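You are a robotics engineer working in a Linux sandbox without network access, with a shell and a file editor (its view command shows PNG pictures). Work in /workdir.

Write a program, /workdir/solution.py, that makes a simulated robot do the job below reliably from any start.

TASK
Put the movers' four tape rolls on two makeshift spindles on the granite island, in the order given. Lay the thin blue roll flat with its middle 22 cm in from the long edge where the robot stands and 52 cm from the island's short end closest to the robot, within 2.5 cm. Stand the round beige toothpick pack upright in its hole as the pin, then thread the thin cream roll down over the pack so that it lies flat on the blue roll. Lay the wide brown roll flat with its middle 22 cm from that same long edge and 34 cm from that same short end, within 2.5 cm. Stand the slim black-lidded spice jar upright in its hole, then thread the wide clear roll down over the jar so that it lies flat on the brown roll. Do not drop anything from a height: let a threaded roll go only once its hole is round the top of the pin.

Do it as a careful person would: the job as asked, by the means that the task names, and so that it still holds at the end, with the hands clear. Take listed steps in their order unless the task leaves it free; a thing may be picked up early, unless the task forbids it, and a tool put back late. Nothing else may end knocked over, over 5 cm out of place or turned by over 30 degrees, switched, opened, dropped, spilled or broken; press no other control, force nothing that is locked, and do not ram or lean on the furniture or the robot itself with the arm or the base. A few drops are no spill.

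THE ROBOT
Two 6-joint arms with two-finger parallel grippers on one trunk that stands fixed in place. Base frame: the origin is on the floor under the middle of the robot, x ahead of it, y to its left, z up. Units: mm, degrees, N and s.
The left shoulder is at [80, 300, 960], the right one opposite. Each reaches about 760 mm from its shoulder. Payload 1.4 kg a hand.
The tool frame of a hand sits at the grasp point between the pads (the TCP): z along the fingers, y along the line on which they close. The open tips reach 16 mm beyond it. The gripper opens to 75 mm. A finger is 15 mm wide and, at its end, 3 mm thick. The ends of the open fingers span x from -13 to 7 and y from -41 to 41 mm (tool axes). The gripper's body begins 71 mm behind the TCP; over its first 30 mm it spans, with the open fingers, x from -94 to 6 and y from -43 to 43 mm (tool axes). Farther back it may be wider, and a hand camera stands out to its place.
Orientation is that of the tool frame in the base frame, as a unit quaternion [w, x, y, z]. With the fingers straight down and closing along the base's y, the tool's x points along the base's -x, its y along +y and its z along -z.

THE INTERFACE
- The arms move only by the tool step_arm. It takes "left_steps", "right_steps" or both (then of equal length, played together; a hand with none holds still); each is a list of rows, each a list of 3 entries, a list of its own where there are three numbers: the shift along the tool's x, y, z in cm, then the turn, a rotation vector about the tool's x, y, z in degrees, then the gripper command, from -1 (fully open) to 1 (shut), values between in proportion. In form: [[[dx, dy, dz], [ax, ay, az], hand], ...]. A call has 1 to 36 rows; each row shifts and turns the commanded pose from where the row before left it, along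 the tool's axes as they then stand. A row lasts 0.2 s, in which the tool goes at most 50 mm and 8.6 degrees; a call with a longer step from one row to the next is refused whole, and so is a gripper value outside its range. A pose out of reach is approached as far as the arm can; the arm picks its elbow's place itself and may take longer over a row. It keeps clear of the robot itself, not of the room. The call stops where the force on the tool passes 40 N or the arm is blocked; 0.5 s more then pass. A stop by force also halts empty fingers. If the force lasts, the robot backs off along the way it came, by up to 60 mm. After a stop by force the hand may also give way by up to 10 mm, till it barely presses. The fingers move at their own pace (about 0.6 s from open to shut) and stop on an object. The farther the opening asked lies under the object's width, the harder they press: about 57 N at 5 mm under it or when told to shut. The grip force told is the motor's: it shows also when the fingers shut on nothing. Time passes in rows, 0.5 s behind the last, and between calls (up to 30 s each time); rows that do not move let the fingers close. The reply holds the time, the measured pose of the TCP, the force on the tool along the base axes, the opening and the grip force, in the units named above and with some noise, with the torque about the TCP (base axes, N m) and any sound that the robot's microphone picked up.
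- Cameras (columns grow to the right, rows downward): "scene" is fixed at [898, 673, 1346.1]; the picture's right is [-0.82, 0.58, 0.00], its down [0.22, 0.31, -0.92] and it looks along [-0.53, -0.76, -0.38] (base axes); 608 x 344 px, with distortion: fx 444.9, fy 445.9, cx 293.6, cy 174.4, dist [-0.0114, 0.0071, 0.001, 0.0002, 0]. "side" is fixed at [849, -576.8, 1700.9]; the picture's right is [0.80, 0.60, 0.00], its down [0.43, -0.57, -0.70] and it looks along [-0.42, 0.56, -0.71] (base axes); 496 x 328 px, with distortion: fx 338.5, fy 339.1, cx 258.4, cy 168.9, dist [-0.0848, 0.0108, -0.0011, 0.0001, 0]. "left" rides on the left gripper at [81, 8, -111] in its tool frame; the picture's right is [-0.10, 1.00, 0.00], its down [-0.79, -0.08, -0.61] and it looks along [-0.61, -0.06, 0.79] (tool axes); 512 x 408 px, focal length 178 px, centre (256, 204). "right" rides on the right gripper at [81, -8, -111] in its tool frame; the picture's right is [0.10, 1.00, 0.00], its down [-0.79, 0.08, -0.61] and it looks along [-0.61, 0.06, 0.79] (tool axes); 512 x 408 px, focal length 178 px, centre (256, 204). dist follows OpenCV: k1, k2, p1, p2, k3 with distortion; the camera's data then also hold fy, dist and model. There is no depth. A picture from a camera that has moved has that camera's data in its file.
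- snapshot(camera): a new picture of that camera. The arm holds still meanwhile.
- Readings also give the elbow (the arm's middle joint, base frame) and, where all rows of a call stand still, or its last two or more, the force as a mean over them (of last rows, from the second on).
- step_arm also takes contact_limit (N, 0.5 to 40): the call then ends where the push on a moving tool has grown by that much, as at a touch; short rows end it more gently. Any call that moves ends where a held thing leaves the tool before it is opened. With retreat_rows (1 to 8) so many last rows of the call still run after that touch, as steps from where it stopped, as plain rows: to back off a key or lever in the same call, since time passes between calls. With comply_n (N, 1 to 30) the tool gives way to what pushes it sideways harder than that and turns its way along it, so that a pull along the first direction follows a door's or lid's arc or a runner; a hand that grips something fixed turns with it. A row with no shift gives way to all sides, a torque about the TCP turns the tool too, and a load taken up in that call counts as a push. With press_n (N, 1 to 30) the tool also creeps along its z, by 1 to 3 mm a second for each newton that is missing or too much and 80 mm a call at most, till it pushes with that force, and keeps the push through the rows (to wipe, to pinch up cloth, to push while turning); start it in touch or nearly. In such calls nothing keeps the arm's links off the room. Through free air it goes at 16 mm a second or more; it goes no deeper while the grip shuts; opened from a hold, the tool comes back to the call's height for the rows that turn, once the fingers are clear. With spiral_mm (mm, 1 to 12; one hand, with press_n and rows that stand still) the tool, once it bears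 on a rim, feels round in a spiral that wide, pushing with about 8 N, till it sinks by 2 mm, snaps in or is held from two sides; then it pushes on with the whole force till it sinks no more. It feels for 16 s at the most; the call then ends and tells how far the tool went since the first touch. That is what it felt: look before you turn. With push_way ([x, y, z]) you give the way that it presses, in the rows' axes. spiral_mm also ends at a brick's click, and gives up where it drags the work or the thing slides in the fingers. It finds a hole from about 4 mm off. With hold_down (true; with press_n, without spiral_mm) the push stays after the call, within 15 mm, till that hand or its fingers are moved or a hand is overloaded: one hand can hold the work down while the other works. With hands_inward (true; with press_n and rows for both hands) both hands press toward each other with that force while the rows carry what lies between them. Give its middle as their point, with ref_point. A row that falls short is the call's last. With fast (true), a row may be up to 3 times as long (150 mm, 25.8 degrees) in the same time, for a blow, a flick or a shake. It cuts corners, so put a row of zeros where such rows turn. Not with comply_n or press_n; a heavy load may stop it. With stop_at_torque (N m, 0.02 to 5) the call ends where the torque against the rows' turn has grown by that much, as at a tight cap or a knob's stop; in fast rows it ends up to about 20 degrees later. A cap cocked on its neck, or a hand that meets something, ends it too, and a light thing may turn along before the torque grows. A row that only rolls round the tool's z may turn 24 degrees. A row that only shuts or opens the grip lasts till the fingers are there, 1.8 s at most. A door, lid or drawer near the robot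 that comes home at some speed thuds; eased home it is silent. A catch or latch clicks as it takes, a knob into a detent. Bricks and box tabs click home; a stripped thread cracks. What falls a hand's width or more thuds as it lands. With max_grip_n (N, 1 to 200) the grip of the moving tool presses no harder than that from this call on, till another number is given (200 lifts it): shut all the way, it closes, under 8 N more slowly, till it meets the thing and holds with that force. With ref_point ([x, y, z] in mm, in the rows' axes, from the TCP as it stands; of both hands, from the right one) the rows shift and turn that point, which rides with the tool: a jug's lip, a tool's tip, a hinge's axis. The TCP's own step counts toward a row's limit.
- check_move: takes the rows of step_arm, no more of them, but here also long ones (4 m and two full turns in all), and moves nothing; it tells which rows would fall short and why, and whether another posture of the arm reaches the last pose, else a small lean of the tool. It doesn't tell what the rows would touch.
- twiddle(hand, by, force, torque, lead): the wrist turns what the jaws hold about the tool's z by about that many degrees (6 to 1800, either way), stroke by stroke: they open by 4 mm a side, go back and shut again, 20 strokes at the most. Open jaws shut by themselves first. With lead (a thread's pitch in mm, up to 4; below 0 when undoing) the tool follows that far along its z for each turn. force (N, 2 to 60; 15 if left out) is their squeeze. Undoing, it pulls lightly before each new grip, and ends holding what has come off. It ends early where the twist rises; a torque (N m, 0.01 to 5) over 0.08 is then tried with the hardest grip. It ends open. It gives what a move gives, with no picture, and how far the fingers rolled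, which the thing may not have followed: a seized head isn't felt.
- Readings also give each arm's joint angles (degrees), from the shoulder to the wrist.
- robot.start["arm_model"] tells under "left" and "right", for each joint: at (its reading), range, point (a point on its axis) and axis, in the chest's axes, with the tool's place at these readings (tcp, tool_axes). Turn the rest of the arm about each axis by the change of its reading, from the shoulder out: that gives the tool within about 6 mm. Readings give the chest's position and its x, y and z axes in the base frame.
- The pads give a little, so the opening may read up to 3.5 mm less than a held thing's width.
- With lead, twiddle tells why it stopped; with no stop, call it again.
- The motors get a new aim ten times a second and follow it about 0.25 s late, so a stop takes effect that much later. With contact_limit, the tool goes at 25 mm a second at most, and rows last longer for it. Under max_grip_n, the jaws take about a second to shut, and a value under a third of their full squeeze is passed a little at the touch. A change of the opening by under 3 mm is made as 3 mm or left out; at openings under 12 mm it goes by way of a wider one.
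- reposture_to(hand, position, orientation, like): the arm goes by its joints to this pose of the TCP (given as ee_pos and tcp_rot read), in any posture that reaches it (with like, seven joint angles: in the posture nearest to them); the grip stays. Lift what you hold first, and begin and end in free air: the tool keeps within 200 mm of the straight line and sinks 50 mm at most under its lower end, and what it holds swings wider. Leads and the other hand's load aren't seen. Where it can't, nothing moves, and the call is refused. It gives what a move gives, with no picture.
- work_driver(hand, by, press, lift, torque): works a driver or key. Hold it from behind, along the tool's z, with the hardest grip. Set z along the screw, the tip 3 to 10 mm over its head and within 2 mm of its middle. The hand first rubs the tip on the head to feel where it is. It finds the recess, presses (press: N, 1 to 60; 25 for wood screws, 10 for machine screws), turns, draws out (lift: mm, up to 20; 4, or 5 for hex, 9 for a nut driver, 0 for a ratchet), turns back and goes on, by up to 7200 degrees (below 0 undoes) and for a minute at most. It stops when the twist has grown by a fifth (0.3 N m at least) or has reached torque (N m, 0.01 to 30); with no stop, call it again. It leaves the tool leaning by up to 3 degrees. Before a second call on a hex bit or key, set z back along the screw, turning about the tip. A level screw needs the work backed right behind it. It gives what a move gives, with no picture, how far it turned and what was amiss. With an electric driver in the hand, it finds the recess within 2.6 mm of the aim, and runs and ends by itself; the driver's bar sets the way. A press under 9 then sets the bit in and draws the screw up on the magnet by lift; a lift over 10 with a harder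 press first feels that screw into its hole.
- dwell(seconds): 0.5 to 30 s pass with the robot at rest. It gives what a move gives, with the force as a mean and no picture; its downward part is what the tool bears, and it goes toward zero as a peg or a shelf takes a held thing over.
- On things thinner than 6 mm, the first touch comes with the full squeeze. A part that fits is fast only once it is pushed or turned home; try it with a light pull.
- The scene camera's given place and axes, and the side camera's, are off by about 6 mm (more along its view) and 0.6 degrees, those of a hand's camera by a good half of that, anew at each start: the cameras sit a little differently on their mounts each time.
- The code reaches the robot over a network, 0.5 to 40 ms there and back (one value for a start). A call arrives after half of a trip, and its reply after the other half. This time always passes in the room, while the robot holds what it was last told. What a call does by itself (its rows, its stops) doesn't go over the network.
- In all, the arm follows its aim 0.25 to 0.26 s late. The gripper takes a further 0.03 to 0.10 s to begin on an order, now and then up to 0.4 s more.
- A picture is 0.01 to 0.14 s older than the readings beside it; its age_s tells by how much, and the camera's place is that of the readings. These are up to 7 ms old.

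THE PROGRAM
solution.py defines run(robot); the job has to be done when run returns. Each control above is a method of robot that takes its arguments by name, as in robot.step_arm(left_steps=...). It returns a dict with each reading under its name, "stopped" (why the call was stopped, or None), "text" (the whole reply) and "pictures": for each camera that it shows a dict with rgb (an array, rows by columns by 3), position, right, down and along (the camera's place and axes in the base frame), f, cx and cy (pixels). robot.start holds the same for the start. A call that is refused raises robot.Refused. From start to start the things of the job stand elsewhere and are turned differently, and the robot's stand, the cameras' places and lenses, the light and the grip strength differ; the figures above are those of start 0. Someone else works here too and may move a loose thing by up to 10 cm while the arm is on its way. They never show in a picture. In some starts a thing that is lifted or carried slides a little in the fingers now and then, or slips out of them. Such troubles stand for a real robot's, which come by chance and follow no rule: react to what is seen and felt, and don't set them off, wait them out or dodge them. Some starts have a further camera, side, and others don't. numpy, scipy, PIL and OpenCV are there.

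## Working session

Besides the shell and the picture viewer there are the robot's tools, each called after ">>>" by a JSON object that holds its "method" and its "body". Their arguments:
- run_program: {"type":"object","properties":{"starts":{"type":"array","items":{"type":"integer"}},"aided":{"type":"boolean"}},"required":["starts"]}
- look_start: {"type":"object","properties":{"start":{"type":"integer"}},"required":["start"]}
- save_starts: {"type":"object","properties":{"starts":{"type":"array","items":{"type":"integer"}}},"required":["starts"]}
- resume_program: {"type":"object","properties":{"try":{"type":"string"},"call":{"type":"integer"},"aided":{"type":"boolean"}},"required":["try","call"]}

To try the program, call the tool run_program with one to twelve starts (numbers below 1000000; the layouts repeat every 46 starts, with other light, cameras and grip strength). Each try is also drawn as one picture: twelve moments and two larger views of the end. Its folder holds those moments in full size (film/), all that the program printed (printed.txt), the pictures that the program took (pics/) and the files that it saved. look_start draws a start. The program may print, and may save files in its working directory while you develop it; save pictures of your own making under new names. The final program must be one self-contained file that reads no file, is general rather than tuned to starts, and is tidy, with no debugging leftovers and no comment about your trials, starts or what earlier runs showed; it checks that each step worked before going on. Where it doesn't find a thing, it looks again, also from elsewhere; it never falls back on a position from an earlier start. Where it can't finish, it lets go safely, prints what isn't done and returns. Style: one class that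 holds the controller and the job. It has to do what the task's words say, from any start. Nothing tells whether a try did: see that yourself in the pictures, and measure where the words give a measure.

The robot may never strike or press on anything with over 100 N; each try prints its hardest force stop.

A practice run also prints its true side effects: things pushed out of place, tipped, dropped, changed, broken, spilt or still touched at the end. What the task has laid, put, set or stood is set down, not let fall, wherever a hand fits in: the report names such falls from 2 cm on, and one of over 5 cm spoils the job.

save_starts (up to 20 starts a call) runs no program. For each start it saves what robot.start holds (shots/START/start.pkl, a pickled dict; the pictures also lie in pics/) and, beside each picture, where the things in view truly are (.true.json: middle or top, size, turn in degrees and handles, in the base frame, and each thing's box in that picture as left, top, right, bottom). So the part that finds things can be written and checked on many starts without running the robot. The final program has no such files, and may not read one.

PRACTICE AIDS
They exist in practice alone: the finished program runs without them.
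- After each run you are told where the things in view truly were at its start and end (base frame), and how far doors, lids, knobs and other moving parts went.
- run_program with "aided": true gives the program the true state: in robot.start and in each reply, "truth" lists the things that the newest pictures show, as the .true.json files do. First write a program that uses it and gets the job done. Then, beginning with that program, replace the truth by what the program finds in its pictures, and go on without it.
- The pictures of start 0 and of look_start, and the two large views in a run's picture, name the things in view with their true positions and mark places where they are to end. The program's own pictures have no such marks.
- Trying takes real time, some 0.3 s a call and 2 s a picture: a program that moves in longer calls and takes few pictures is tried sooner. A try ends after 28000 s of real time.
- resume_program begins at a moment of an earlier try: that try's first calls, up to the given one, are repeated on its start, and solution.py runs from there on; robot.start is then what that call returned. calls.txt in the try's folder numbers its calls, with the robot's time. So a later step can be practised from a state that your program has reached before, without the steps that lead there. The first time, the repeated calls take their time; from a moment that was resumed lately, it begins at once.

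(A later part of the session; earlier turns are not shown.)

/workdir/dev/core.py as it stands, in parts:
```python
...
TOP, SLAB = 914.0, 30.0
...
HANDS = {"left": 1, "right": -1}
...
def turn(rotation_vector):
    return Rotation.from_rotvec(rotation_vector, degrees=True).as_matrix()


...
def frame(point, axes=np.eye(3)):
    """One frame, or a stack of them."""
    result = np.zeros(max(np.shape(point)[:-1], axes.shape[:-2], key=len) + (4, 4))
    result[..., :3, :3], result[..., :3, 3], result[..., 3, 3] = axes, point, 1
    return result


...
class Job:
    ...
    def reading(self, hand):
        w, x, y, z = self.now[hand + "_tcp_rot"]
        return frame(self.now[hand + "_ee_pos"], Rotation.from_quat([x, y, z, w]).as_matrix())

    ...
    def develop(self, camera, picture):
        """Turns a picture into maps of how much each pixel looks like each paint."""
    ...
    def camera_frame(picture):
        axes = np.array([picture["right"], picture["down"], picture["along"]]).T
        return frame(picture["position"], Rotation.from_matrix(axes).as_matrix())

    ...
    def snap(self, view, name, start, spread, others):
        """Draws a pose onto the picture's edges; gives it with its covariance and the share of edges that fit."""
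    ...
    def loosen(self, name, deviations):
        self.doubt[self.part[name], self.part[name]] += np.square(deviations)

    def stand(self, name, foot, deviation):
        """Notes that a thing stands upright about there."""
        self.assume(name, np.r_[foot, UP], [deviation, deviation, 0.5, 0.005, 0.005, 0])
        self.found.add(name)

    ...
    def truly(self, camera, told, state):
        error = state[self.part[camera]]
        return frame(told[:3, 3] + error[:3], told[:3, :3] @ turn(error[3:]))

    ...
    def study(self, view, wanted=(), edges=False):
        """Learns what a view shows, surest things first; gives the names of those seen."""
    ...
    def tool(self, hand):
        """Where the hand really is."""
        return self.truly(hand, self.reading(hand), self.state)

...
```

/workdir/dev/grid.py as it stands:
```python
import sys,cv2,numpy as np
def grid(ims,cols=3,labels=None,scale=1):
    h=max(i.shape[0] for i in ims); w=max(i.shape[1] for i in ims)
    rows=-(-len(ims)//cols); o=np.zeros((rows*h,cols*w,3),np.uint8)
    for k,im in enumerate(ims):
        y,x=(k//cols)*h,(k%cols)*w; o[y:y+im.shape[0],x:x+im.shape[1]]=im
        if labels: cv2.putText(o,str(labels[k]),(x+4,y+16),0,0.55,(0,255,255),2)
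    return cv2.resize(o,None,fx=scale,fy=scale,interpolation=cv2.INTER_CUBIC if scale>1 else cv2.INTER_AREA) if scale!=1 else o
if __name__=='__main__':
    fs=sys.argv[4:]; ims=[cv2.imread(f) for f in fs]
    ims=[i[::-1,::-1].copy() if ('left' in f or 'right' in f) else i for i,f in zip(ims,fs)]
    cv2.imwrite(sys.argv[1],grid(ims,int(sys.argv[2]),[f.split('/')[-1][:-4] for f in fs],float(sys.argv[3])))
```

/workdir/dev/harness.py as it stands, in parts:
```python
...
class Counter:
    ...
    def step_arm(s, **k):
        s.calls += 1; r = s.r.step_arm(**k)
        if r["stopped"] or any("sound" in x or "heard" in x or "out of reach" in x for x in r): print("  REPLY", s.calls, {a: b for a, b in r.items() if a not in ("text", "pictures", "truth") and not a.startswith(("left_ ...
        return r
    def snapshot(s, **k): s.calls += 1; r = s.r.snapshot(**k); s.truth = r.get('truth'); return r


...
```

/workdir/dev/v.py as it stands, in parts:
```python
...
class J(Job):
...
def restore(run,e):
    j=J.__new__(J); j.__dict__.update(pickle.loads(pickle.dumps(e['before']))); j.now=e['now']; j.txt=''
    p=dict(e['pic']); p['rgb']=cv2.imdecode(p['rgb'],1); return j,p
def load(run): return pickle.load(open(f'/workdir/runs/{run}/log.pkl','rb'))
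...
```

```bash
cd /workdir/dev; export OMP_NUM_THREADS=1; python v.py 015_start15 45 46 47 48; awk '$1>=236 && $1<=272' ../runs/015_start15/moves.txt | cut -c1-200
```

```text
45 pick:1007  jar:0.56/0.65/5 pack- cream- blue- brown- clear- {}
46 pick:1011  jar:0.50/0.58/31! pack- cream- blue- brown- clear- jar:0.50/0.64/9 pack- cream- blue- brown- clear- {}
47 pick:1011  jar:0.50/0.64/2 pack- cream- blue- brown- clear- {}
48 pick:1011  jar:0.48/0.66/2 pack- cream- blue- brown- clear- {}
236 235.7 left aim [ 691.8  147.1 1080.2] at [ 688.9  147.8 1079.2] [14.0, 33.2, 0.0, 75.8, -10.5, 91.4, -0.4] [-9.7, 1.8, -3.3] 74.5
237 236.4 left aim [ 691.8  147.1 1080.2] at [ 688.9  148.  1079.3] [14.0, 33.2, 0.0, 75.8, -10.5, 91.4, -0.4] [-5.9, 0.4, -1.0] 74.5
239 238.4 left aim [ 746.6  133.3 1018.6] at [ 742.8  132.6 1017.7] [14.2, 50.0, 0.0, 61.0, -12.2, 91.5, -0.4] [-7.4, 1.6, 0.8] 74.5
240 239.5 left aim [ 750.5  133.9 1007.5] at [ 747.   131.5 1009. ] [14.2, 51.5, 0.0, 60.6, -13.6, 91.5, -0.4] [-11.5, 3.7, -0.4] 74.5
241 240.4 left aim [ 750.1  135.7 1005.8] at [ 747.9  133.4 1011.3] [14.0, 51.4, 0.0, 60.7, -14.3, 91.5, -0.4] [-1.1, -0.7, 1.3] 74.5
242 241.3 left aim [ 748.8  135.5 1002.5] at [ 747.8  133.6 1011. ] [14.0, 51.3, 0.0, 61.3, -15.1, 91.5, -0.4] [1.6, -1.8, 1.3] 74.5
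243 242.3 left aim [747.7 135.2 997.8] at [ 746.3  133.4 1005.6] [14.0, 51.2, 0.0, 62.8, -16.4, 91.5, -0.4] [2.7, -1.7, 2.1] 74.5
244 243.0 left aim [747.7 135.2 997.8] at [ 746.3  133.4 1005.4] [14.0, 51.2, 0.0, 62.8, -16.4, 91.5, -0.4] [0.8, -1.4, 2.1] 74.5
246 244.3 left aim [759.5 132.2 995.1] at [ 756.8  131.  1000.7] [14.0, 54.6, 0.0, 57.6, -14.5, 91.5, -0.4] [-7.0, 1.1, 0.3] 74.5
247 245.4 left aim [772.7 128.5 992.3] at [770.7 126.9 999.5] [14.0, 59.5, 0.0, 48.7, -10.7, 91.5, -0.4] [-6.7, 1.4, -0.6] 74.5
248 246.5 left aim [783.9 126.  989.6] at [ 784.2  124.1 1002.8] [14.0, 65.4, 0.0, 37.2, -5.6, 91.5, -0.4] [2.8, -0.7, 1.6] 74.5
249 247.7 left aim [793.5 123.3 982.9] at [791.9 121.4 966.4] [14.1, 73.3, 0.0, 26.6, 0.3, 91.5, -0.4] [9.6, -3.0, 0.0] 74.5
250 248.9 left aim [795.9 122.9 999. ] at [795.  121.2 981.2] [14.1, 74.3, 0.0, 23.2, 0.7, 91.8, -0.6] [-1.3, 1.0, -1.1] 74.5
251 249.8 left aim [ 794.9  122.9 1006.3] at [795.1 121.  987.7] [14.1, 75.2, 0.0, 20.1, 2.6, 91.8, -0.6] [8.7, -2.0, -2.1] 74.5
252 250.7 left aim [ 793.7  123.1 1009.1] at [ 794.2  121.4 1011.1] [14.1, 72.8, 0.0, 21.6, 1.4, 91.8, -0.6] [3.5, -1.5, -0.2] 74.5
253 251.6 left aim [ 791.5  123.3 1002.3] at [ 791.   121.8 1002.3] [14.1, 71.3, 0.0, 24.9, 1.4, 91.8, -0.6] [-9.0, 1.9, -1.4] 74.5
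254 252.6 left aim [792.5 123.2 998.5] at [ 791.9  122.  1001.6] [14.1, 72.0, 0.0, 23.8, 1.8, 91.8, -0.6] [-5.1, 1.8, -0.1] 74.5
255 253.5 left aim [793.6 122.6 993.3] at [792.3 122.2 997.1] [14.1, 71.6, 0.0, 25.7, 0.2, 91.8, -0.6] [-11.6, 2.6, 1.1] 74.5
256 254.4 left aim [794.3 121.8 990.5] at [794.3 120.7 987.2] [14.2, 74.5, 0.0, 21.3, 2.5, 91.8, -0.6] [6.6, -2.2, 0.8] 74.5
257 255.1 left aim [794.3 121.8 990.5] at [795.7 120.4 998.7] [14.2, 74.2, 0.0, 21.0, 1.2, 91.8, -0.6] [7.6, -2.0, 2.1] 74.5
258 255.8 left aim [794.3 121.8 990.5] at [795.7 120.4 998.8] [14.2, 74.2, 0.0, 21.1, 1.2, 91.8, -0.6] [7.5, -2.1, 1.5] 74.5
260 257.0 left aim [794.9 121.3 989.7] at [ 796.8  119.7 1000.2] [14.2, 75.2, 0.0, 19.1, 1.5, 91.8, -0.6] [6.6, -1.7, 1.4] 74.5
261 258.1 left aim [792.  121.7 987.3] at [792.6 120.1 996. ] [14.2, 72.9, 0.0, 23.0, 1.7, 91.8, -0.8] [-10.1, 2.8, 0.9] 74.5
262 259.0 left aim [792.  121.7 986.8] at [792.8 120.5 995.8] [14.2, 73.2, 0.0, 22.5, 2.0, 91.8, -0.8] [0.6, 0.2, 1.4] 74.5
263 259.7 left aim [792.  121.7 986.8] at [792.8 120.5 995.9] [14.2, 73.2, 0.0, 22.5, 2.0, 91.8, -0.8] [0.2, -0.8, 0.5] 74.5
265 260.8 left aim [791.9 121.4 987.1] at [792.7 120.5 988.2] [14.2, 74.5, 0.0, 20.7, 3.7, 91.8, -0.8] [1.2, -0.8, 0.9] 74.5
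266 261.8 left aim [790.3 121.4 992.1] at [ 792.1  120.2 1012. ] [14.2, 71.0, 0.0, 24.8, 0.2, 91.8, -0.8] [-9.4, 2.7, -0.9] 74.5
267 262.9 left aim [787.5 121.9 986.3] at [787.4 121.5 989.6] [14.2, 72.3, 0.0, 23.0, 5.3, 91.8, -0.8] [-9.0, 2.6, 1.0] 74.5
268 263.8 left aim [791.3 120.8 987.6] at [791.  120.7 983.9] [14.2, 74.8, 0.0, 19.8, 5.5, 91.5, -0.9] [4.7, -1.5, 0.6] 74.5
269 264.7 left aim [790.1 120.8 990.1] at [791.5 120.7 995.7] [14.1, 72.4, 0.0, 23.7, 2.0, 91.5, -0.9] [-7.4, 1.6, -1.0] 74.5
270 265.4 left aim [790.1 120.8 990.1] at [791.4 120.7 995.5] [14.1, 72.4, 0.0, 23.7, 2.1, 91.5, -0.9] [-7.7, 1.8, -1.2] 74.5
272 267.4 left aim [790.1 120.8 990.1] at [791.  120.3 998.9] [14.2, 73.0, 0.0, 21.5, 3.9, 91.5, -1.1] [4.2, -0.4, 0.7] 0.0
```

View /workdir/view/a.png

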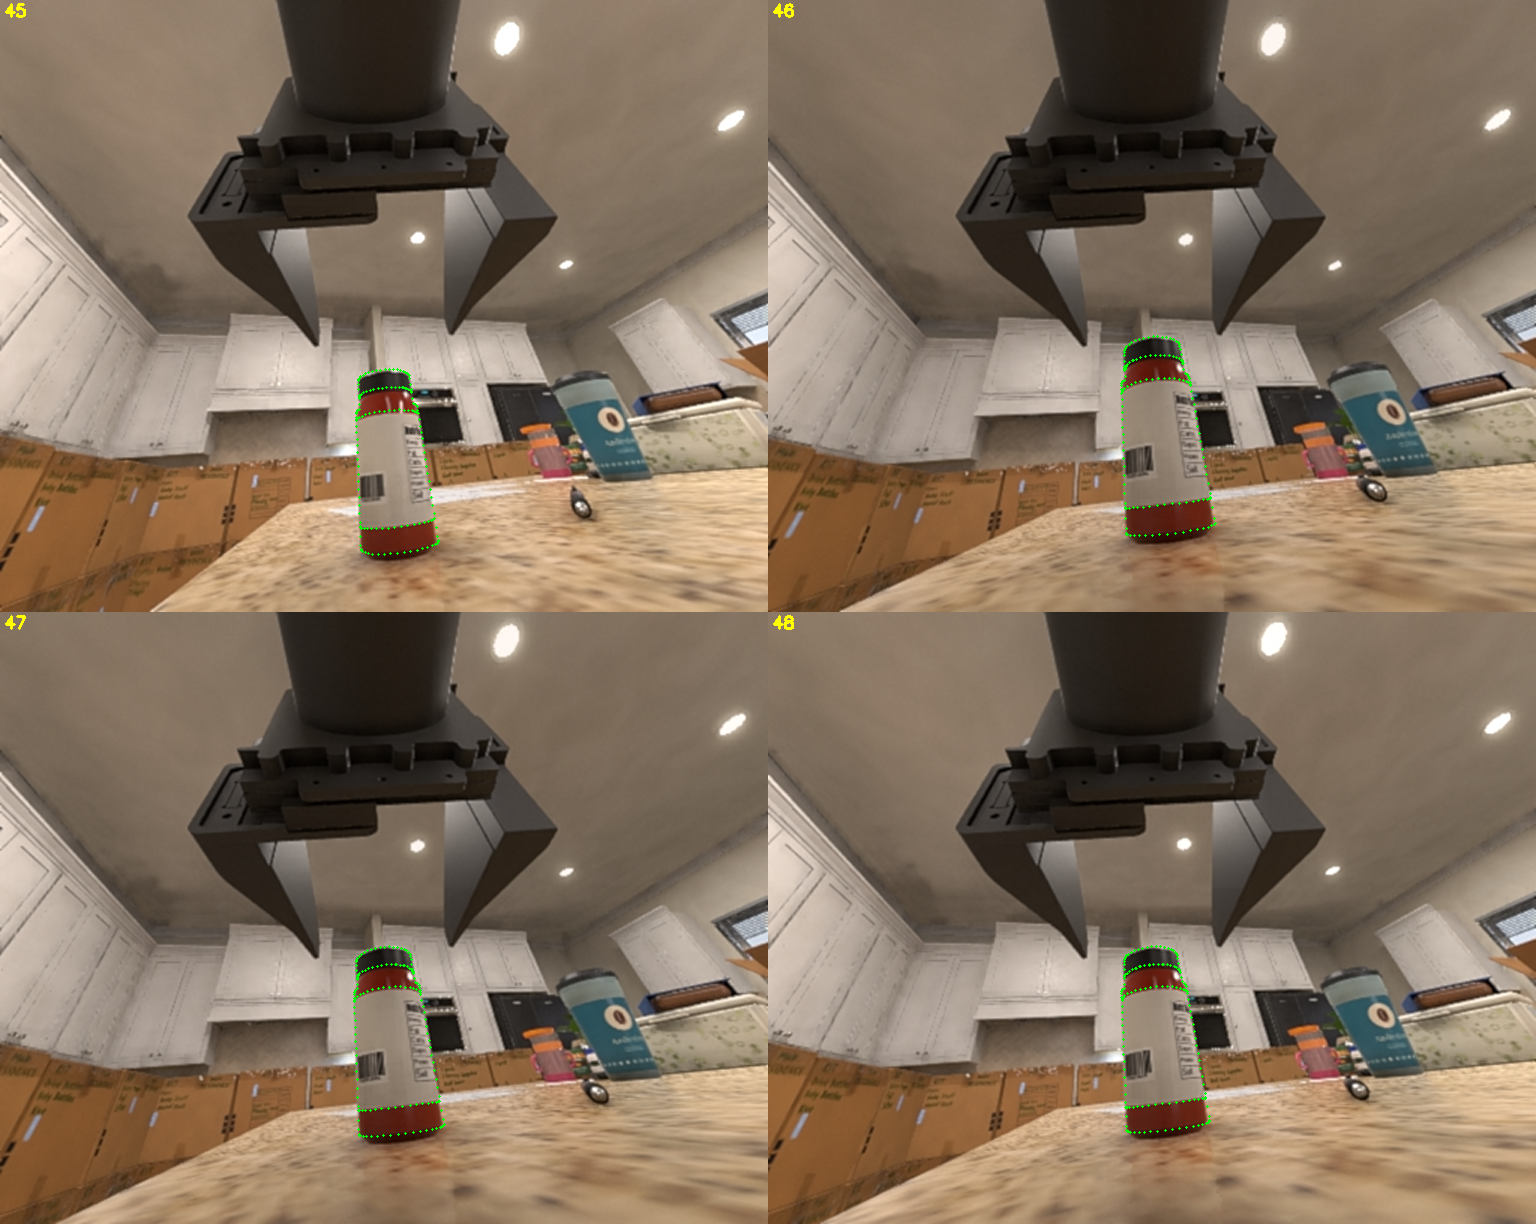

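```bash
cd /workdir; cat > solution.py <<'E'
import pickle
def run(robot):
    R={}
    for c in ('scene','side','left'):
        try: R[c]=robot.snapshot(camera=c)
        except Exception as e: print(c,e)
    pickle.dump(R,open('snap.pkl','wb'))
    print(R['left']['truth'][:2])
E
```

```text
(no output)
```

>>> {"method": "resume_program", "body": {"try": "015_start15", "call": 270, "aided": true}}

```text
start 15: the program ran to its end; ended at 266 s after 3 calls; force stops 0; side effects: none; picture: runs/016_start15/film.png
truly, at the start (base frame, mm): masking tape roll middle [424.0, -304.0, 926.0], turned -177.0 degrees; near corner of the island top [540.0, -200.0, 914.0], turned -90.0 degrees; toothpick pack middle [700.0, -299.0, 947.0], turned -90.0 degrees; masking tape roll middle [582.0, -420.0, 926.0], turned 114.0 degrees; packing tape roll middle [447.0, 59.0, 938.0], turned -141.0 degrees; paprika jar middle [808.0, 113.0, 964.0], turned 86.0 degrees; packing tape roll middle [620.0, 131.0, 938.0], turned -90.0 degrees
truly, at the end (base frame, mm): masking tape roll middle [604.0, -295.0, 926.0], turned -171.0 degrees; near corner of the island top [540.0, -200.0, 914.0], turned -90.0 degrees; toothpick pack middle [607.0, -297.0, 947.0], turned -91.0 degrees; masking tape roll middle [607.0, -292.0, 950.0], turned 89.0 degrees; packing tape roll middle [605.0, -117.0, 938.0], turned -168.0 degrees; paprika jar middle [808.0, 113.0, 964.0], turned 86.0 degrees; packing tape roll middle [456.0, -101.0, 938.0], turned -109.0 degrees; ballpoint pen middle [846.0, -60.0, 921.0], turned -44.0 degrees; cutlery top drawer middle [599.0, -110.0, 769.0], slid to 0.0 (shut 0.0, open 430.0)
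truly, parts that move: cutlery top drawer slides from 0 (shut) to 430 (open) mm: 0 at the start, 0 to 0 on the way, 0 at the end; cutlery second drawer slides from 0 (shut) to 430 (open) mm: 0 at the start, 0 to 0 on the way, 0 at the end
[{'name': 'masking tape roll', 'centre': [604.0, -295.0, 926.0], 'size': [100.0, 100.0, 24.0], 'yaw': -171.0, 'tilt': 0, 'foot_top_z': [914.0, 938.0]}, {'name': 'near corner of the island', 'top': [540.0, -200.0, 914.0], 'size': [600.0, 220.0], 'yaw': -90.0}]
```

```bash
cd /workdir/dev; python - <<'E'
from v import *
R=pickle.load(open('../runs/016_start15/snap.pkl','rb'))
L=load('015_start15'); j,p=restore('',L[48])
ims=[]
for c in R:
    if c=='left': continue
    r=R[c]; j.now=r; P=r['pictures'][c]
    cam=j.truly(c,j.camera_frame(P),j.state); T=j.reading('left')
    K=np.array([[P['f'],0,P['cx']],[0,P['fy'],P['cy']],[0,0,1]])
    def pr(X):
        X=(np.atleast_2d(X)-cam[:3,3])@cam[:3,:3]; return cv2.projectPoints(X,np.zeros(3),np.zeros(3),K,np.array(P['dist'],float))[0][:,0]
    S=5; im=cv2.resize(np.asarray(P['rgb'])[:,:,::-1],None,fx=S,fy=S,interpolation=cv2.INTER_CUBIC)
    pts=np.array([[0,37,16],[0,-37,16],[81,8,-111],[0,0,-71]])@T[:3,:3].T+T[:3,3]
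    for q in pr(pts): cv2.circle(im,tuple(((q+.5)*S).astype(int)),4,(0,255,0),-1)
    for q in pr([[808.,113,1013],[808,113,914]]): cv2.circle(im,tuple(((q+.5)*S).astype(int)),4,(255,0,255),-1)
    m=((pr(T[:3,3])[0])*S).astype(int); x0=max(m[0]-450,0); y0=max(m[1]-350,0); ims.append(cv2.resize(im[y0:y0+700,x0:x0+900],(900,700)))
    print(c,T[:3,3],r['left_joint angles'])
cv2.imwrite('../view/a.png',np.hstack(ims))
E
```

```text
Traceback (most recent call last):
  File "<stdin>", line 8, in <module>
  File "/workdir/dev/core.py", line 222, in reading
    w, x, y, z = self.now[hand + "_tcp_rot"]
                 ~~~~~~~~^^^^^^^^^^^^^^^^^^^
KeyError: 'left_tcp_rot'
```

View /workdir/view/a.png

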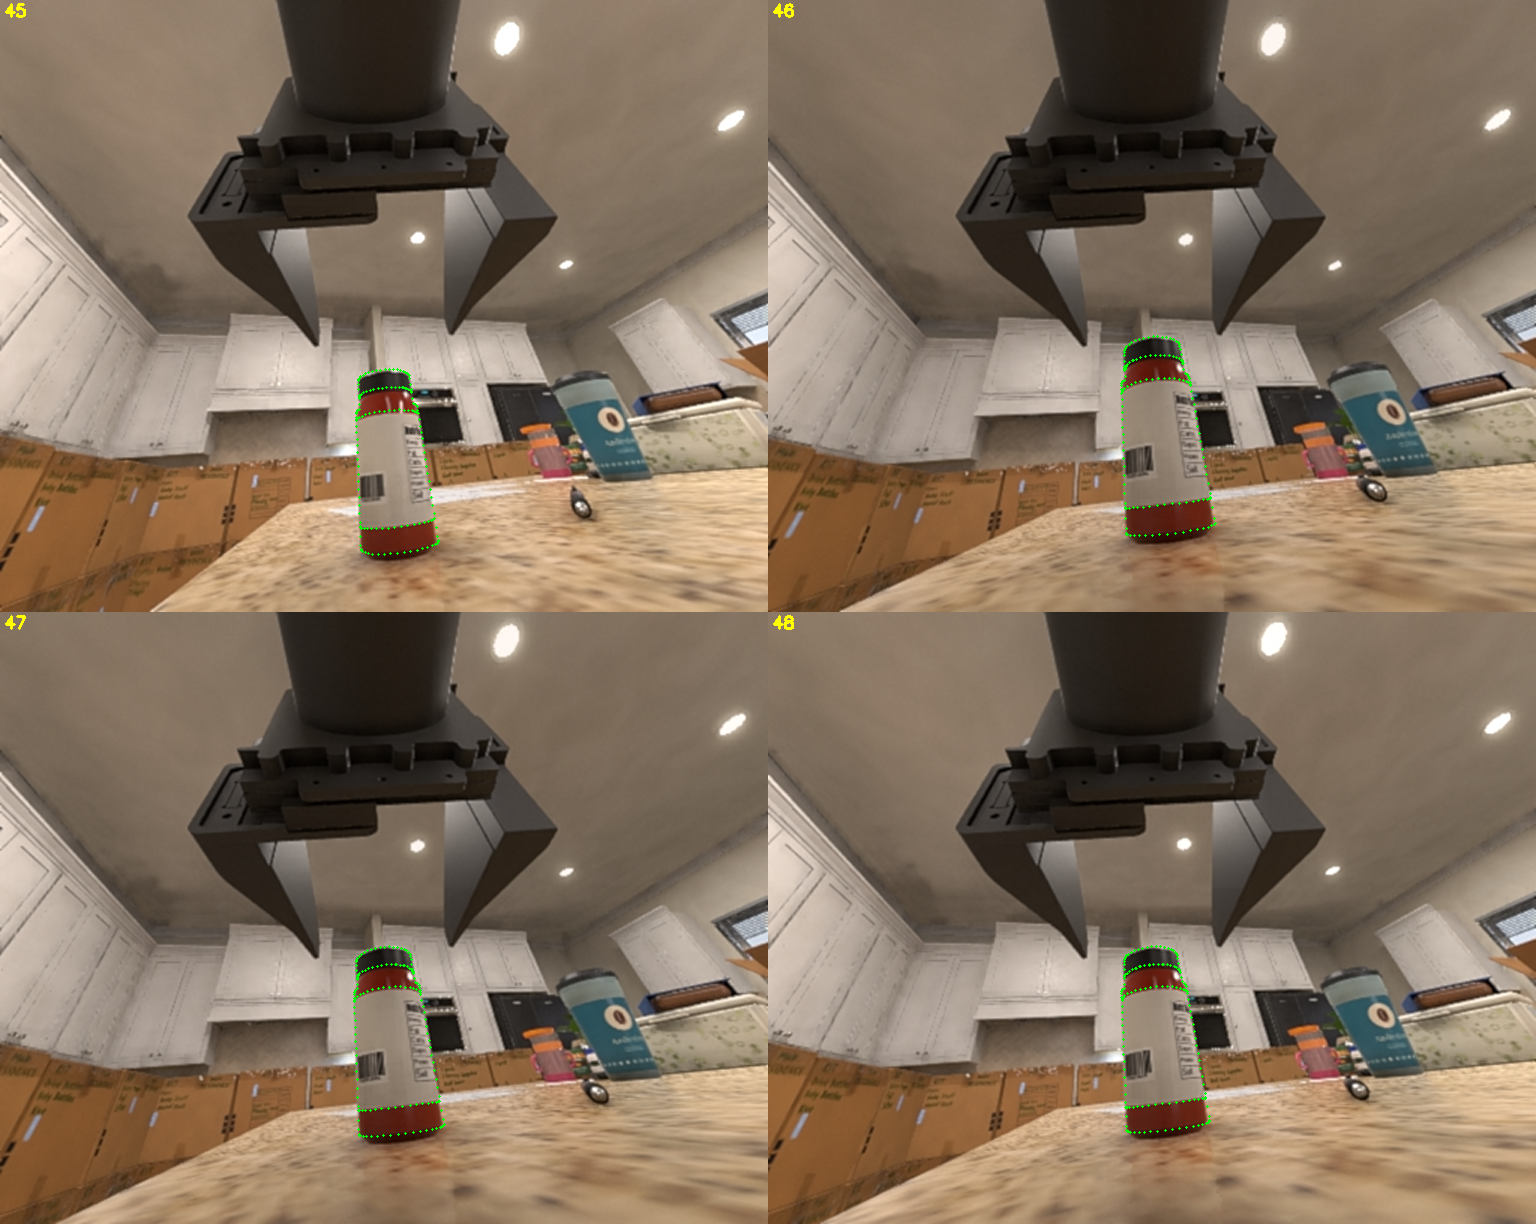

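```bash
cd /workdir/dev; python - <<'E'
from v import *
R=pickle.load(open('../runs/016_start15/snap.pkl','rb'))
L=load('015_start15'); j,p=restore('',L[48])
ims=[]
for c in R:
    if c=='left': continue
    r=R[c]; P=r['pictures'][c]
    cam=j.truly(c,j.camera_frame(P),j.state); T=j.reading('left')
    K=np.array([[P['f'],0,P['cx']],[0,P['fy'],P['cy']],[0,0,1]])
    def pr(X):
        X=(np.atleast_2d(X)-cam[:3,3])@cam[:3,:3]; return cv2.projectPoints(X,np.zeros(3),np.zeros(3),K,np.array(P['dist'],float))[0][:,0]
    S=4; im=cv2.resize(np.asarray(P['rgb'])[:,:,::-1],None,fx=S,fy=S,interpolation=cv2.INTER_CUBIC)
    pts=np.array([[0,37,16],[0,-37,16],[81,8,-111],[0,0,-71]])@T[:3,:3].T+T[:3,3]
    for q in pr(pts): cv2.circle(im,tuple(((q+.5)*S).astype(int)),3,(0,255,0),-1)
    for q in pr([[808.,113,1013],[808,113,914]]): cv2.circle(im,tuple(((q+.5)*S).astype(int)),3,(255,0,255),-1)
    m=((pr(T[:3,3])[0])*S).astype(int); x0=max(m[0]-350,0); y0=max(m[1]-220,0); ims.append(cv2.resize(im[y0:y0+500,x0:x0+700],(700,500)))
    print(c,T[:3,3],j.now['left_joint angles'])
cv2.imwrite('../view/b.png',np.hstack(ims))
E
```

```text
scene [791.4 120.7 995.5] [14.1, 72.4, 0.0, 23.7, 2.1, 91.5, -0.9]
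side [791.4 120.7 995.5] [14.1, 72.4, 0.0, 23.7, 2.1, 91.5, -0.9]
```

View /workdir/view/b.png

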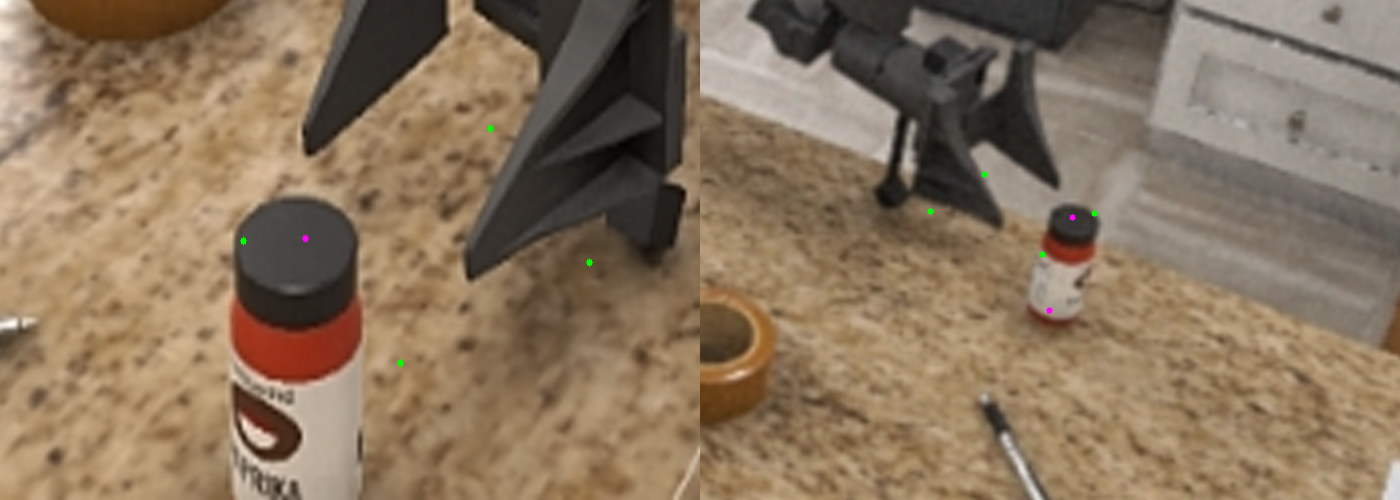

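```bash
cd /workdir/dev; python - <<'E'
from v import *
R=pickle.load(open('../runs/016_start15/snap.pkl','rb'))
L=load('015_start15'); j,p=restore('',L[48])
S0=pickle.load(open('../shots/15/start.pkl','rb')); M=S0['arm_model']['left']; print({k:np.round(v,2).tolist() for k,v in M.items()})
q=np.array(j.now['left_joint angles']); P=np.add(M['point'],S0['chest position']); A=np.array(M['axis'],float); F=np.eye(4); J=[]
for i in range(7):
    J.append((F@np.r_[P[i],1])[:3]); F=F@frame(P[i],turn(A[i]*(q[i]-M['at'][i])))@frame(-P[i])
J.append((F@np.r_[np.add(M['tcp'],S0['chest position']),1])[:3]); print(np.array(J), j.now['left_elbow'])
ims=[]
for c in ['scene','side']:
    r=R[c]; P=r['pictures'][c]
    cam=j.truly(c,j.camera_frame(P),j.state)
    K=np.array([[P['f'],0,P['cx']],[0,P['fy'],P['cy']],[0,0,1]])
    def pr(X):
        X=(np.atleast_2d(X)-cam[:3,3])@cam[:3,:3]; return cv2.projectPoints(X,np.zeros(3),np.zeros(3),K,np.array(P['dist'],float))[0][:,0]
    S=3; im=cv2.resize(np.asarray(P['rgb'])[:,:,::-1],None,fx=S,fy=S,interpolation=cv2.INTER_CUBIC)
    for x in pr(np.array(J)): cv2.circle(im,tuple(((x+.5)*S).astype(int)),4,(0,255,0),-1)
    ims.append(im)
cv2.imwrite('../view/b.png',ims[1][:520,300:1400])
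E
```

```text
Traceback (most recent call last):
  File "<stdin>", line 4, in <module>
numpy._core._exceptions._UFuncOutputCastingError: Cannot cast ufunc 'multiply' output from dtype('float64') to dtype('bool') with casting rule 'same_kind'
```

View /workdir/view/b.png

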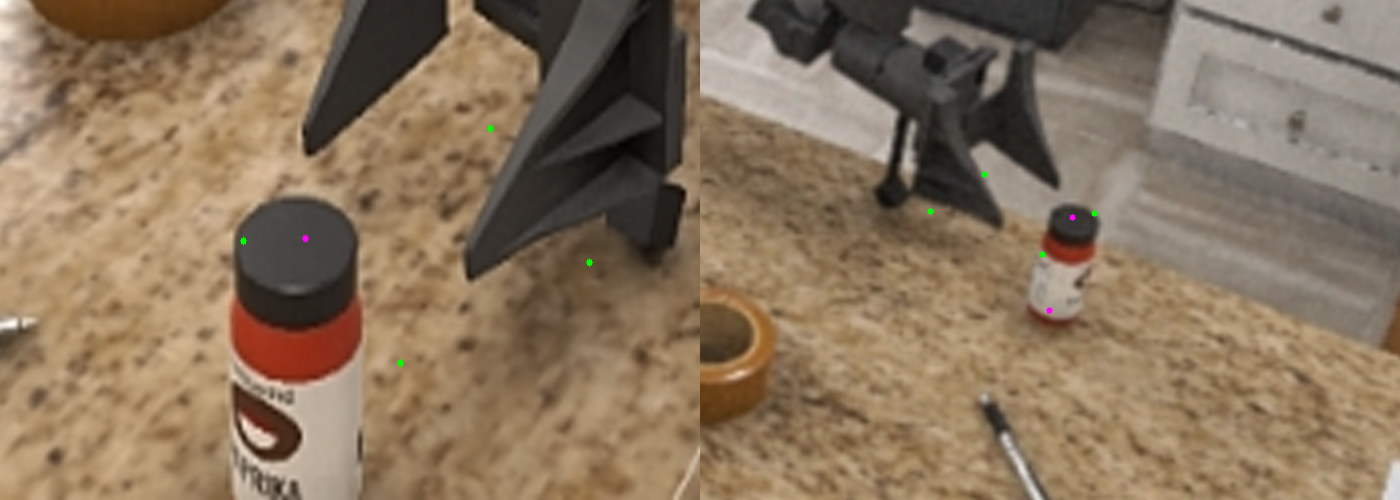

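```bash
cd /workdir/dev; cat > arm_view.py <<'E'
from v import *
R=pickle.load(open('../runs/016_start15/snap.pkl','rb'))
L=load('015_start15'); j,p=restore('',L[48])
S0=pickle.load(open('../shots/15/start.pkl','rb')); M=S0['arm_model']['left']; print(M)
q=np.array(j.now['left_joint angles']); P=np.add(M['point'],S0['chest position']); A=np.array(M['axis'],float); F=np.eye(4); J=[]
for i in range(7):
    J.append((F@np.r_[P[i],1])[:3]); F=F@frame(P[i],turn(A[i]*(q[i]-M['at'][i])))@frame(-P[i])
J.append((F@np.r_[np.add(M['tcp'],S0['chest position']),1])[:3]); print(np.array(J), j.now['left_elbow'])
ims=[]
for c in ['scene','side']:
    r=R[c]; P=r['pictures'][c]
    cam=j.truly(c,j.camera_frame(P),j.state)
    K=np.array([[P['f'],0,P['cx']],[0,P['fy'],P['cy']],[0,0,1]])
    def pr(X):
        X=(np.atleast_2d(X)-cam[:3,3])@cam[:3,:3]; return cv2.projectPoints(X,np.zeros(3),np.zeros(3),K,np.array(P['dist'],float))[0][:,0]
    S=3; im=cv2.resize(np.asarray(P['rgb'])[:,:,::-1],None,fx=S,fy=S,interpolation=cv2.INTER_CUBIC)
    for x in pr(np.array(J)): cv2.circle(im,tuple(((x+.5)*S).astype(int)),4,(0,255,0),-1)
    ims.append(im)
cv2.imwrite('../view/b.png',ims[1][:520,100:1200])
E
python arm_view.py
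```

```text
{'at': [-0.31, 4.99, 0.0, 87.53, 88.27, 89.53, -0.29], 'range': [[-148.0, 173.0], [-88.0, 118.0], [0.0, 0.0], [2.0, 175.0], [-88.0, 88.0], [2.0, 178.0], [-118.0, 118.0]], 'point': [[60.0, 300.0, -40.9], [80.0, 300.1, 0.0], [80.0, 300.1, 0.0], [103.0, 300.2, 263.0], [350.4, 301.6, 312.1], [388.9, 301.8, 237.6], [348.9, 301.3, 202.8]], 'axis': [[0.0, 0.0, -1.0], [-0.0054, 1.0, 0.0], [0.0, 0.0, 0.0], [-0.0054, 1.0, 0.0], [-0.0054, 1.0, 0.0], [0.9999, 0.0054, -0.0139], [0.0138, 0.0083, 0.9999]], 'slides': [False, False, False, False, False, False, False], 'tcp': [303.1, 300.2, 72.5], 'tool_axes': [[-0.9999, -0.0004, 0.0138], [-0.0005, 1.0, -0.0083], [-0.0138, -0.0083, -0.9999]]}
[[  60.1  300.1  919.1]
 [  79.5  295.2  960. ]
 [  79.5  295.2  960. ]
 [ 323.6  233.9 1039.8]
 [ 566.   173.  1073.3]
 [ 642.5  153.8 1101.9]
 [ 671.2  147.6 1057.8]
 [ 791.7  121.6  995.6]] [323.0, 234.1, 1040.1]
```

View /workdir/view/b.png

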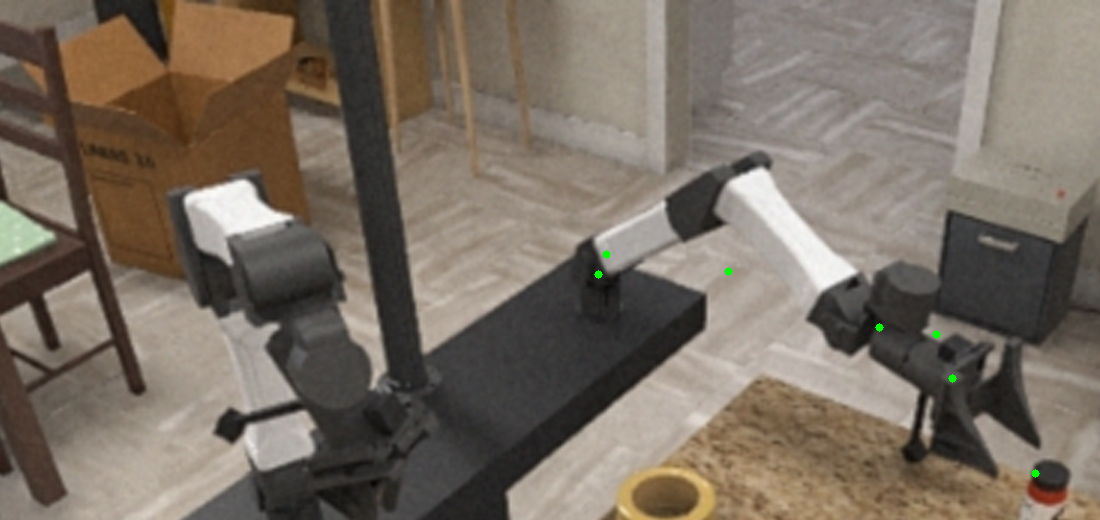

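```bash
cd /workdir; cat > solution.py <<'E'
import pickle, numpy as np
from scipy.spatial.transform import Rotation
def run(robot):
    w,x,y,z=robot.start['left_tcp_rot']; R=Rotation.from_quat([x,y,z,w]).as_matrix()
    out=np.array([.97,-.243,0]); log=[]
    def go(d):
        r=robot.step_arm(left_steps=[[(R.T@np.array(d)/10/4).tolist(),[0,0,0],-1]]*4+[[[0,0,0],[0,0,0],-1]]*4)
        p=robot.snapshot(camera='left')['pictures']['left']
        log.append(({k:v for k,v in r.items() if k not in('pictures','truth')},dict(p)))
    go(-30*out+[0,0,25])
    for d in (8,6,4,3,3,2,2,1,1,1,1,1,2,3,5,10): go(d*out)
    pickle.dump(log,open('sweep.pkl','wb'))
E
cat > dev/sweep.py <<'E'
from v import *
run,ref,idx,name,hand=sys.argv[1:6]
L=load(ref); j,_=restore('',L[int(idx)]); foot=[t['centre'] for t in L[int(idx)]['truth'] if name in t['name']][0]
j.stand(name,np.r_[foot[:2],TOP],.1)
for now,p in pickle.load(open(f'/workdir/runs/{run}/sweep.pkl','rb')):
    j.now=now; j.loosen(hand,[12,5,8,1,1,1]); j.txt=''; v=j.develop(hand,p); j.study(v,[name])
    r=lambda T:np.hypot(T[0,3]-60,T[1,3]-300*HANDS[hand]); T=j.tool(hand)
    print(now[hand+'_joint angles'],'read r %.1f z %.0f true r %.1f z %.0f tilt %.1f/%.1f'%(r(j.reading(hand)),j.reading(hand)[2,3],r(T),T[2,3],np.degrees(np.arccos(-j.reading(hand)[2,2])),np.degrees(np.arccos(-T[2,2]))),j.txt.split()[0],[v[-40:] for k,v in now.items() if 'reach' in k])
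E
```

```text
(no output)
```

>>> {"method": "resume_program", "body": {"try": "015_start15", "call": 270, "aided": true}}

```text
start 15: the program ran to its end; ended at 298 s after 34 calls; force stops 0; side effects: none; picture: runs/017_start15/film.png
truly, at the start (base frame, mm): masking tape roll middle [424.0, -304.0, 926.0], turned -177.0 degrees; near corner of the island top [540.0, -200.0, 914.0], turned -90.0 degrees; toothpick pack middle [700.0, -299.0, 947.0], turned -90.0 degrees; masking tape roll middle [582.0, -420.0, 926.0], turned 114.0 degrees; packing tape roll middle [447.0, 59.0, 938.0], turned -141.0 degrees; paprika jar middle [808.0, 113.0, 964.0], turned 86.0 degrees; packing tape roll middle [620.0, 131.0, 938.0], turned -90.0 degrees
truly, at the end (base frame, mm): masking tape roll middle [604.0, -295.0, 926.0], turned -171.0 degrees; near corner of the island top [540.0, -200.0, 914.0], turned -90.0 degrees; toothpick pack middle [607.0, -297.0, 947.0], turned -91.0 degrees; masking tape roll middle [607.0, -292.0, 950.0], turned 89.0 degrees; packing tape roll middle [605.0, -117.0, 938.0], turned -168.0 degrees; paprika jar middle [808.0, 113.0, 964.0], turned 86.0 degrees; packing tape roll middle [456.0, -101.0, 938.0], turned -109.0 degrees; ballpoint pen middle [846.0, -60.0, 921.0], turned -44.0 degrees; cutlery top drawer middle [599.0, -110.0, 769.0], slid to 0.0 (shut 0.0, open 430.0)
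truly, parts that move: cutlery top drawer slides from 0 (shut) to 430 (open) mm: 0 at the start, 0 to 0 on the way, 0 at the end
```

```bash
cd /workdir/dev; python sweep.py 017_start15 015_start15 48 jar left
```

```text
[14.2, 52.4, 0.0, 49.1, -9.0, 91.5, -1.0] read r 719.3 z 1077 true r 687.7 z 1086 tilt 87.5/91.8 jar:0.12/0.24/-1! []
[14.2, 59.3, 0.0, 43.7, -3.0, 91.5, -1.0] read r 728.2 z 1013 true r 703.2 z 1027 tilt 80.1/84.0 jar:0.58/0.67/0 []
[14.1, 62.5, 0.0, 36.6, -0.3, 91.5, -1.0] read r 736.3 z 1023 true r 710.0 z 1037 tilt 81.3/84.8 jar:0.58/0.66/0 []
[14.2, 64.7, 0.0, 32.2, 1.9, 91.5, -1.0] read r 739.7 z 1022 true r 711.6 z 1036 tilt 81.2/84.5 jar:0.60/0.67/0 []
[14.2, 68.2, 0.0, 26.9, 5.0, 91.5, -1.0] read r 743.2 z 1011 true r 711.2 z 1023 tilt 80.1/83.4 jar:0.59/0.67/0 []
[14.2, 73.6, 0.0, 18.2, 9.1, 91.5, -1.0] read r 747.4 z 997 true r 714.0 z 1036 tilt 79.0/83.8 jar:0.57/0.65/14 []
[14.2, 71.9, 0.0, 17.7, 8.9, 91.5, -1.0] read r 746.6 z 1024 true r 714.7 z 1062 tilt 81.5/86.2 jar:0.17/0.15/-1! []
[14.1, 71.6, 0.0, 15.8, 9.7, 91.5, -1.0] read r 745.5 z 1041 true r 714.7 z 1078 tilt 82.9/87.7 jar:0.18/0.27/-1! []
[14.1, 73.0, 0.0, 15.7, 9.6, 91.5, -1.0] read r 747.4 z 1024 true r 717.6 z 1061 tilt 81.6/86.4 jar:0.21/0.43/-1! []
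[14.1, 73.0, 0.0, 14.9, 10.0, 91.5, -1.0] read r 747.1 z 1029 true r 744.5 z 1050 tilt 82.0/86.4 jar:0.53/0.67/3 []
[14.1, 73.4, 0.0, 14.9, 9.9, 91.5, -1.0] read r 747.6 z 1025 true r 746.1 z 1046 tilt 81.8/86.1 jar:0.54/0.69/0 []
[14.1, 73.4, 0.0, 15.0, 9.7, 91.5, -1.0] read r 747.9 z 1025 true r 746.8 z 1046 tilt 81.9/86.1 jar:0.54/0.67/0 []
[14.1, 73.4, 0.0, 15.0, 9.7, 91.5, -1.0] read r 747.9 z 1025 true r 747.0 z 1046 tilt 81.9/86.1 jar:0.54/0.67/0 ['etched; short by 3.0 mm and 0.0 degrees)']
[14.1, 73.9, 0.0, 15.0, 9.4, 91.3, -1.1] read r 748.8 z 1020 true r 747.7 z 1041 tilt 81.7/85.7 jar:0.55/0.68/0 []
[14.1, 74.3, 0.0, 14.4, 9.7, 91.3, -1.1] read r 749.1 z 1018 true r 748.3 z 1039 tilt 81.4/85.6 jar:0.55/0.71/0 []
[14.1, 74.3, 0.0, 14.4, 9.7, 91.3, -1.1] read r 749.1 z 1018 true r 748.1 z 1039 tilt 81.4/85.7 jar:0.54/0.72/0 ['etched; short by 3.0 mm and 0.0 degrees)']
[14.1, 74.3, 0.0, 14.4, 9.7, 91.3, -1.1] read r 749.1 z 1018 true r 748.2 z 1039 tilt 81.6/85.9 jar:0.54/0.71/0 ['etched; short by 5.0 mm and 0.0 degrees)']
```

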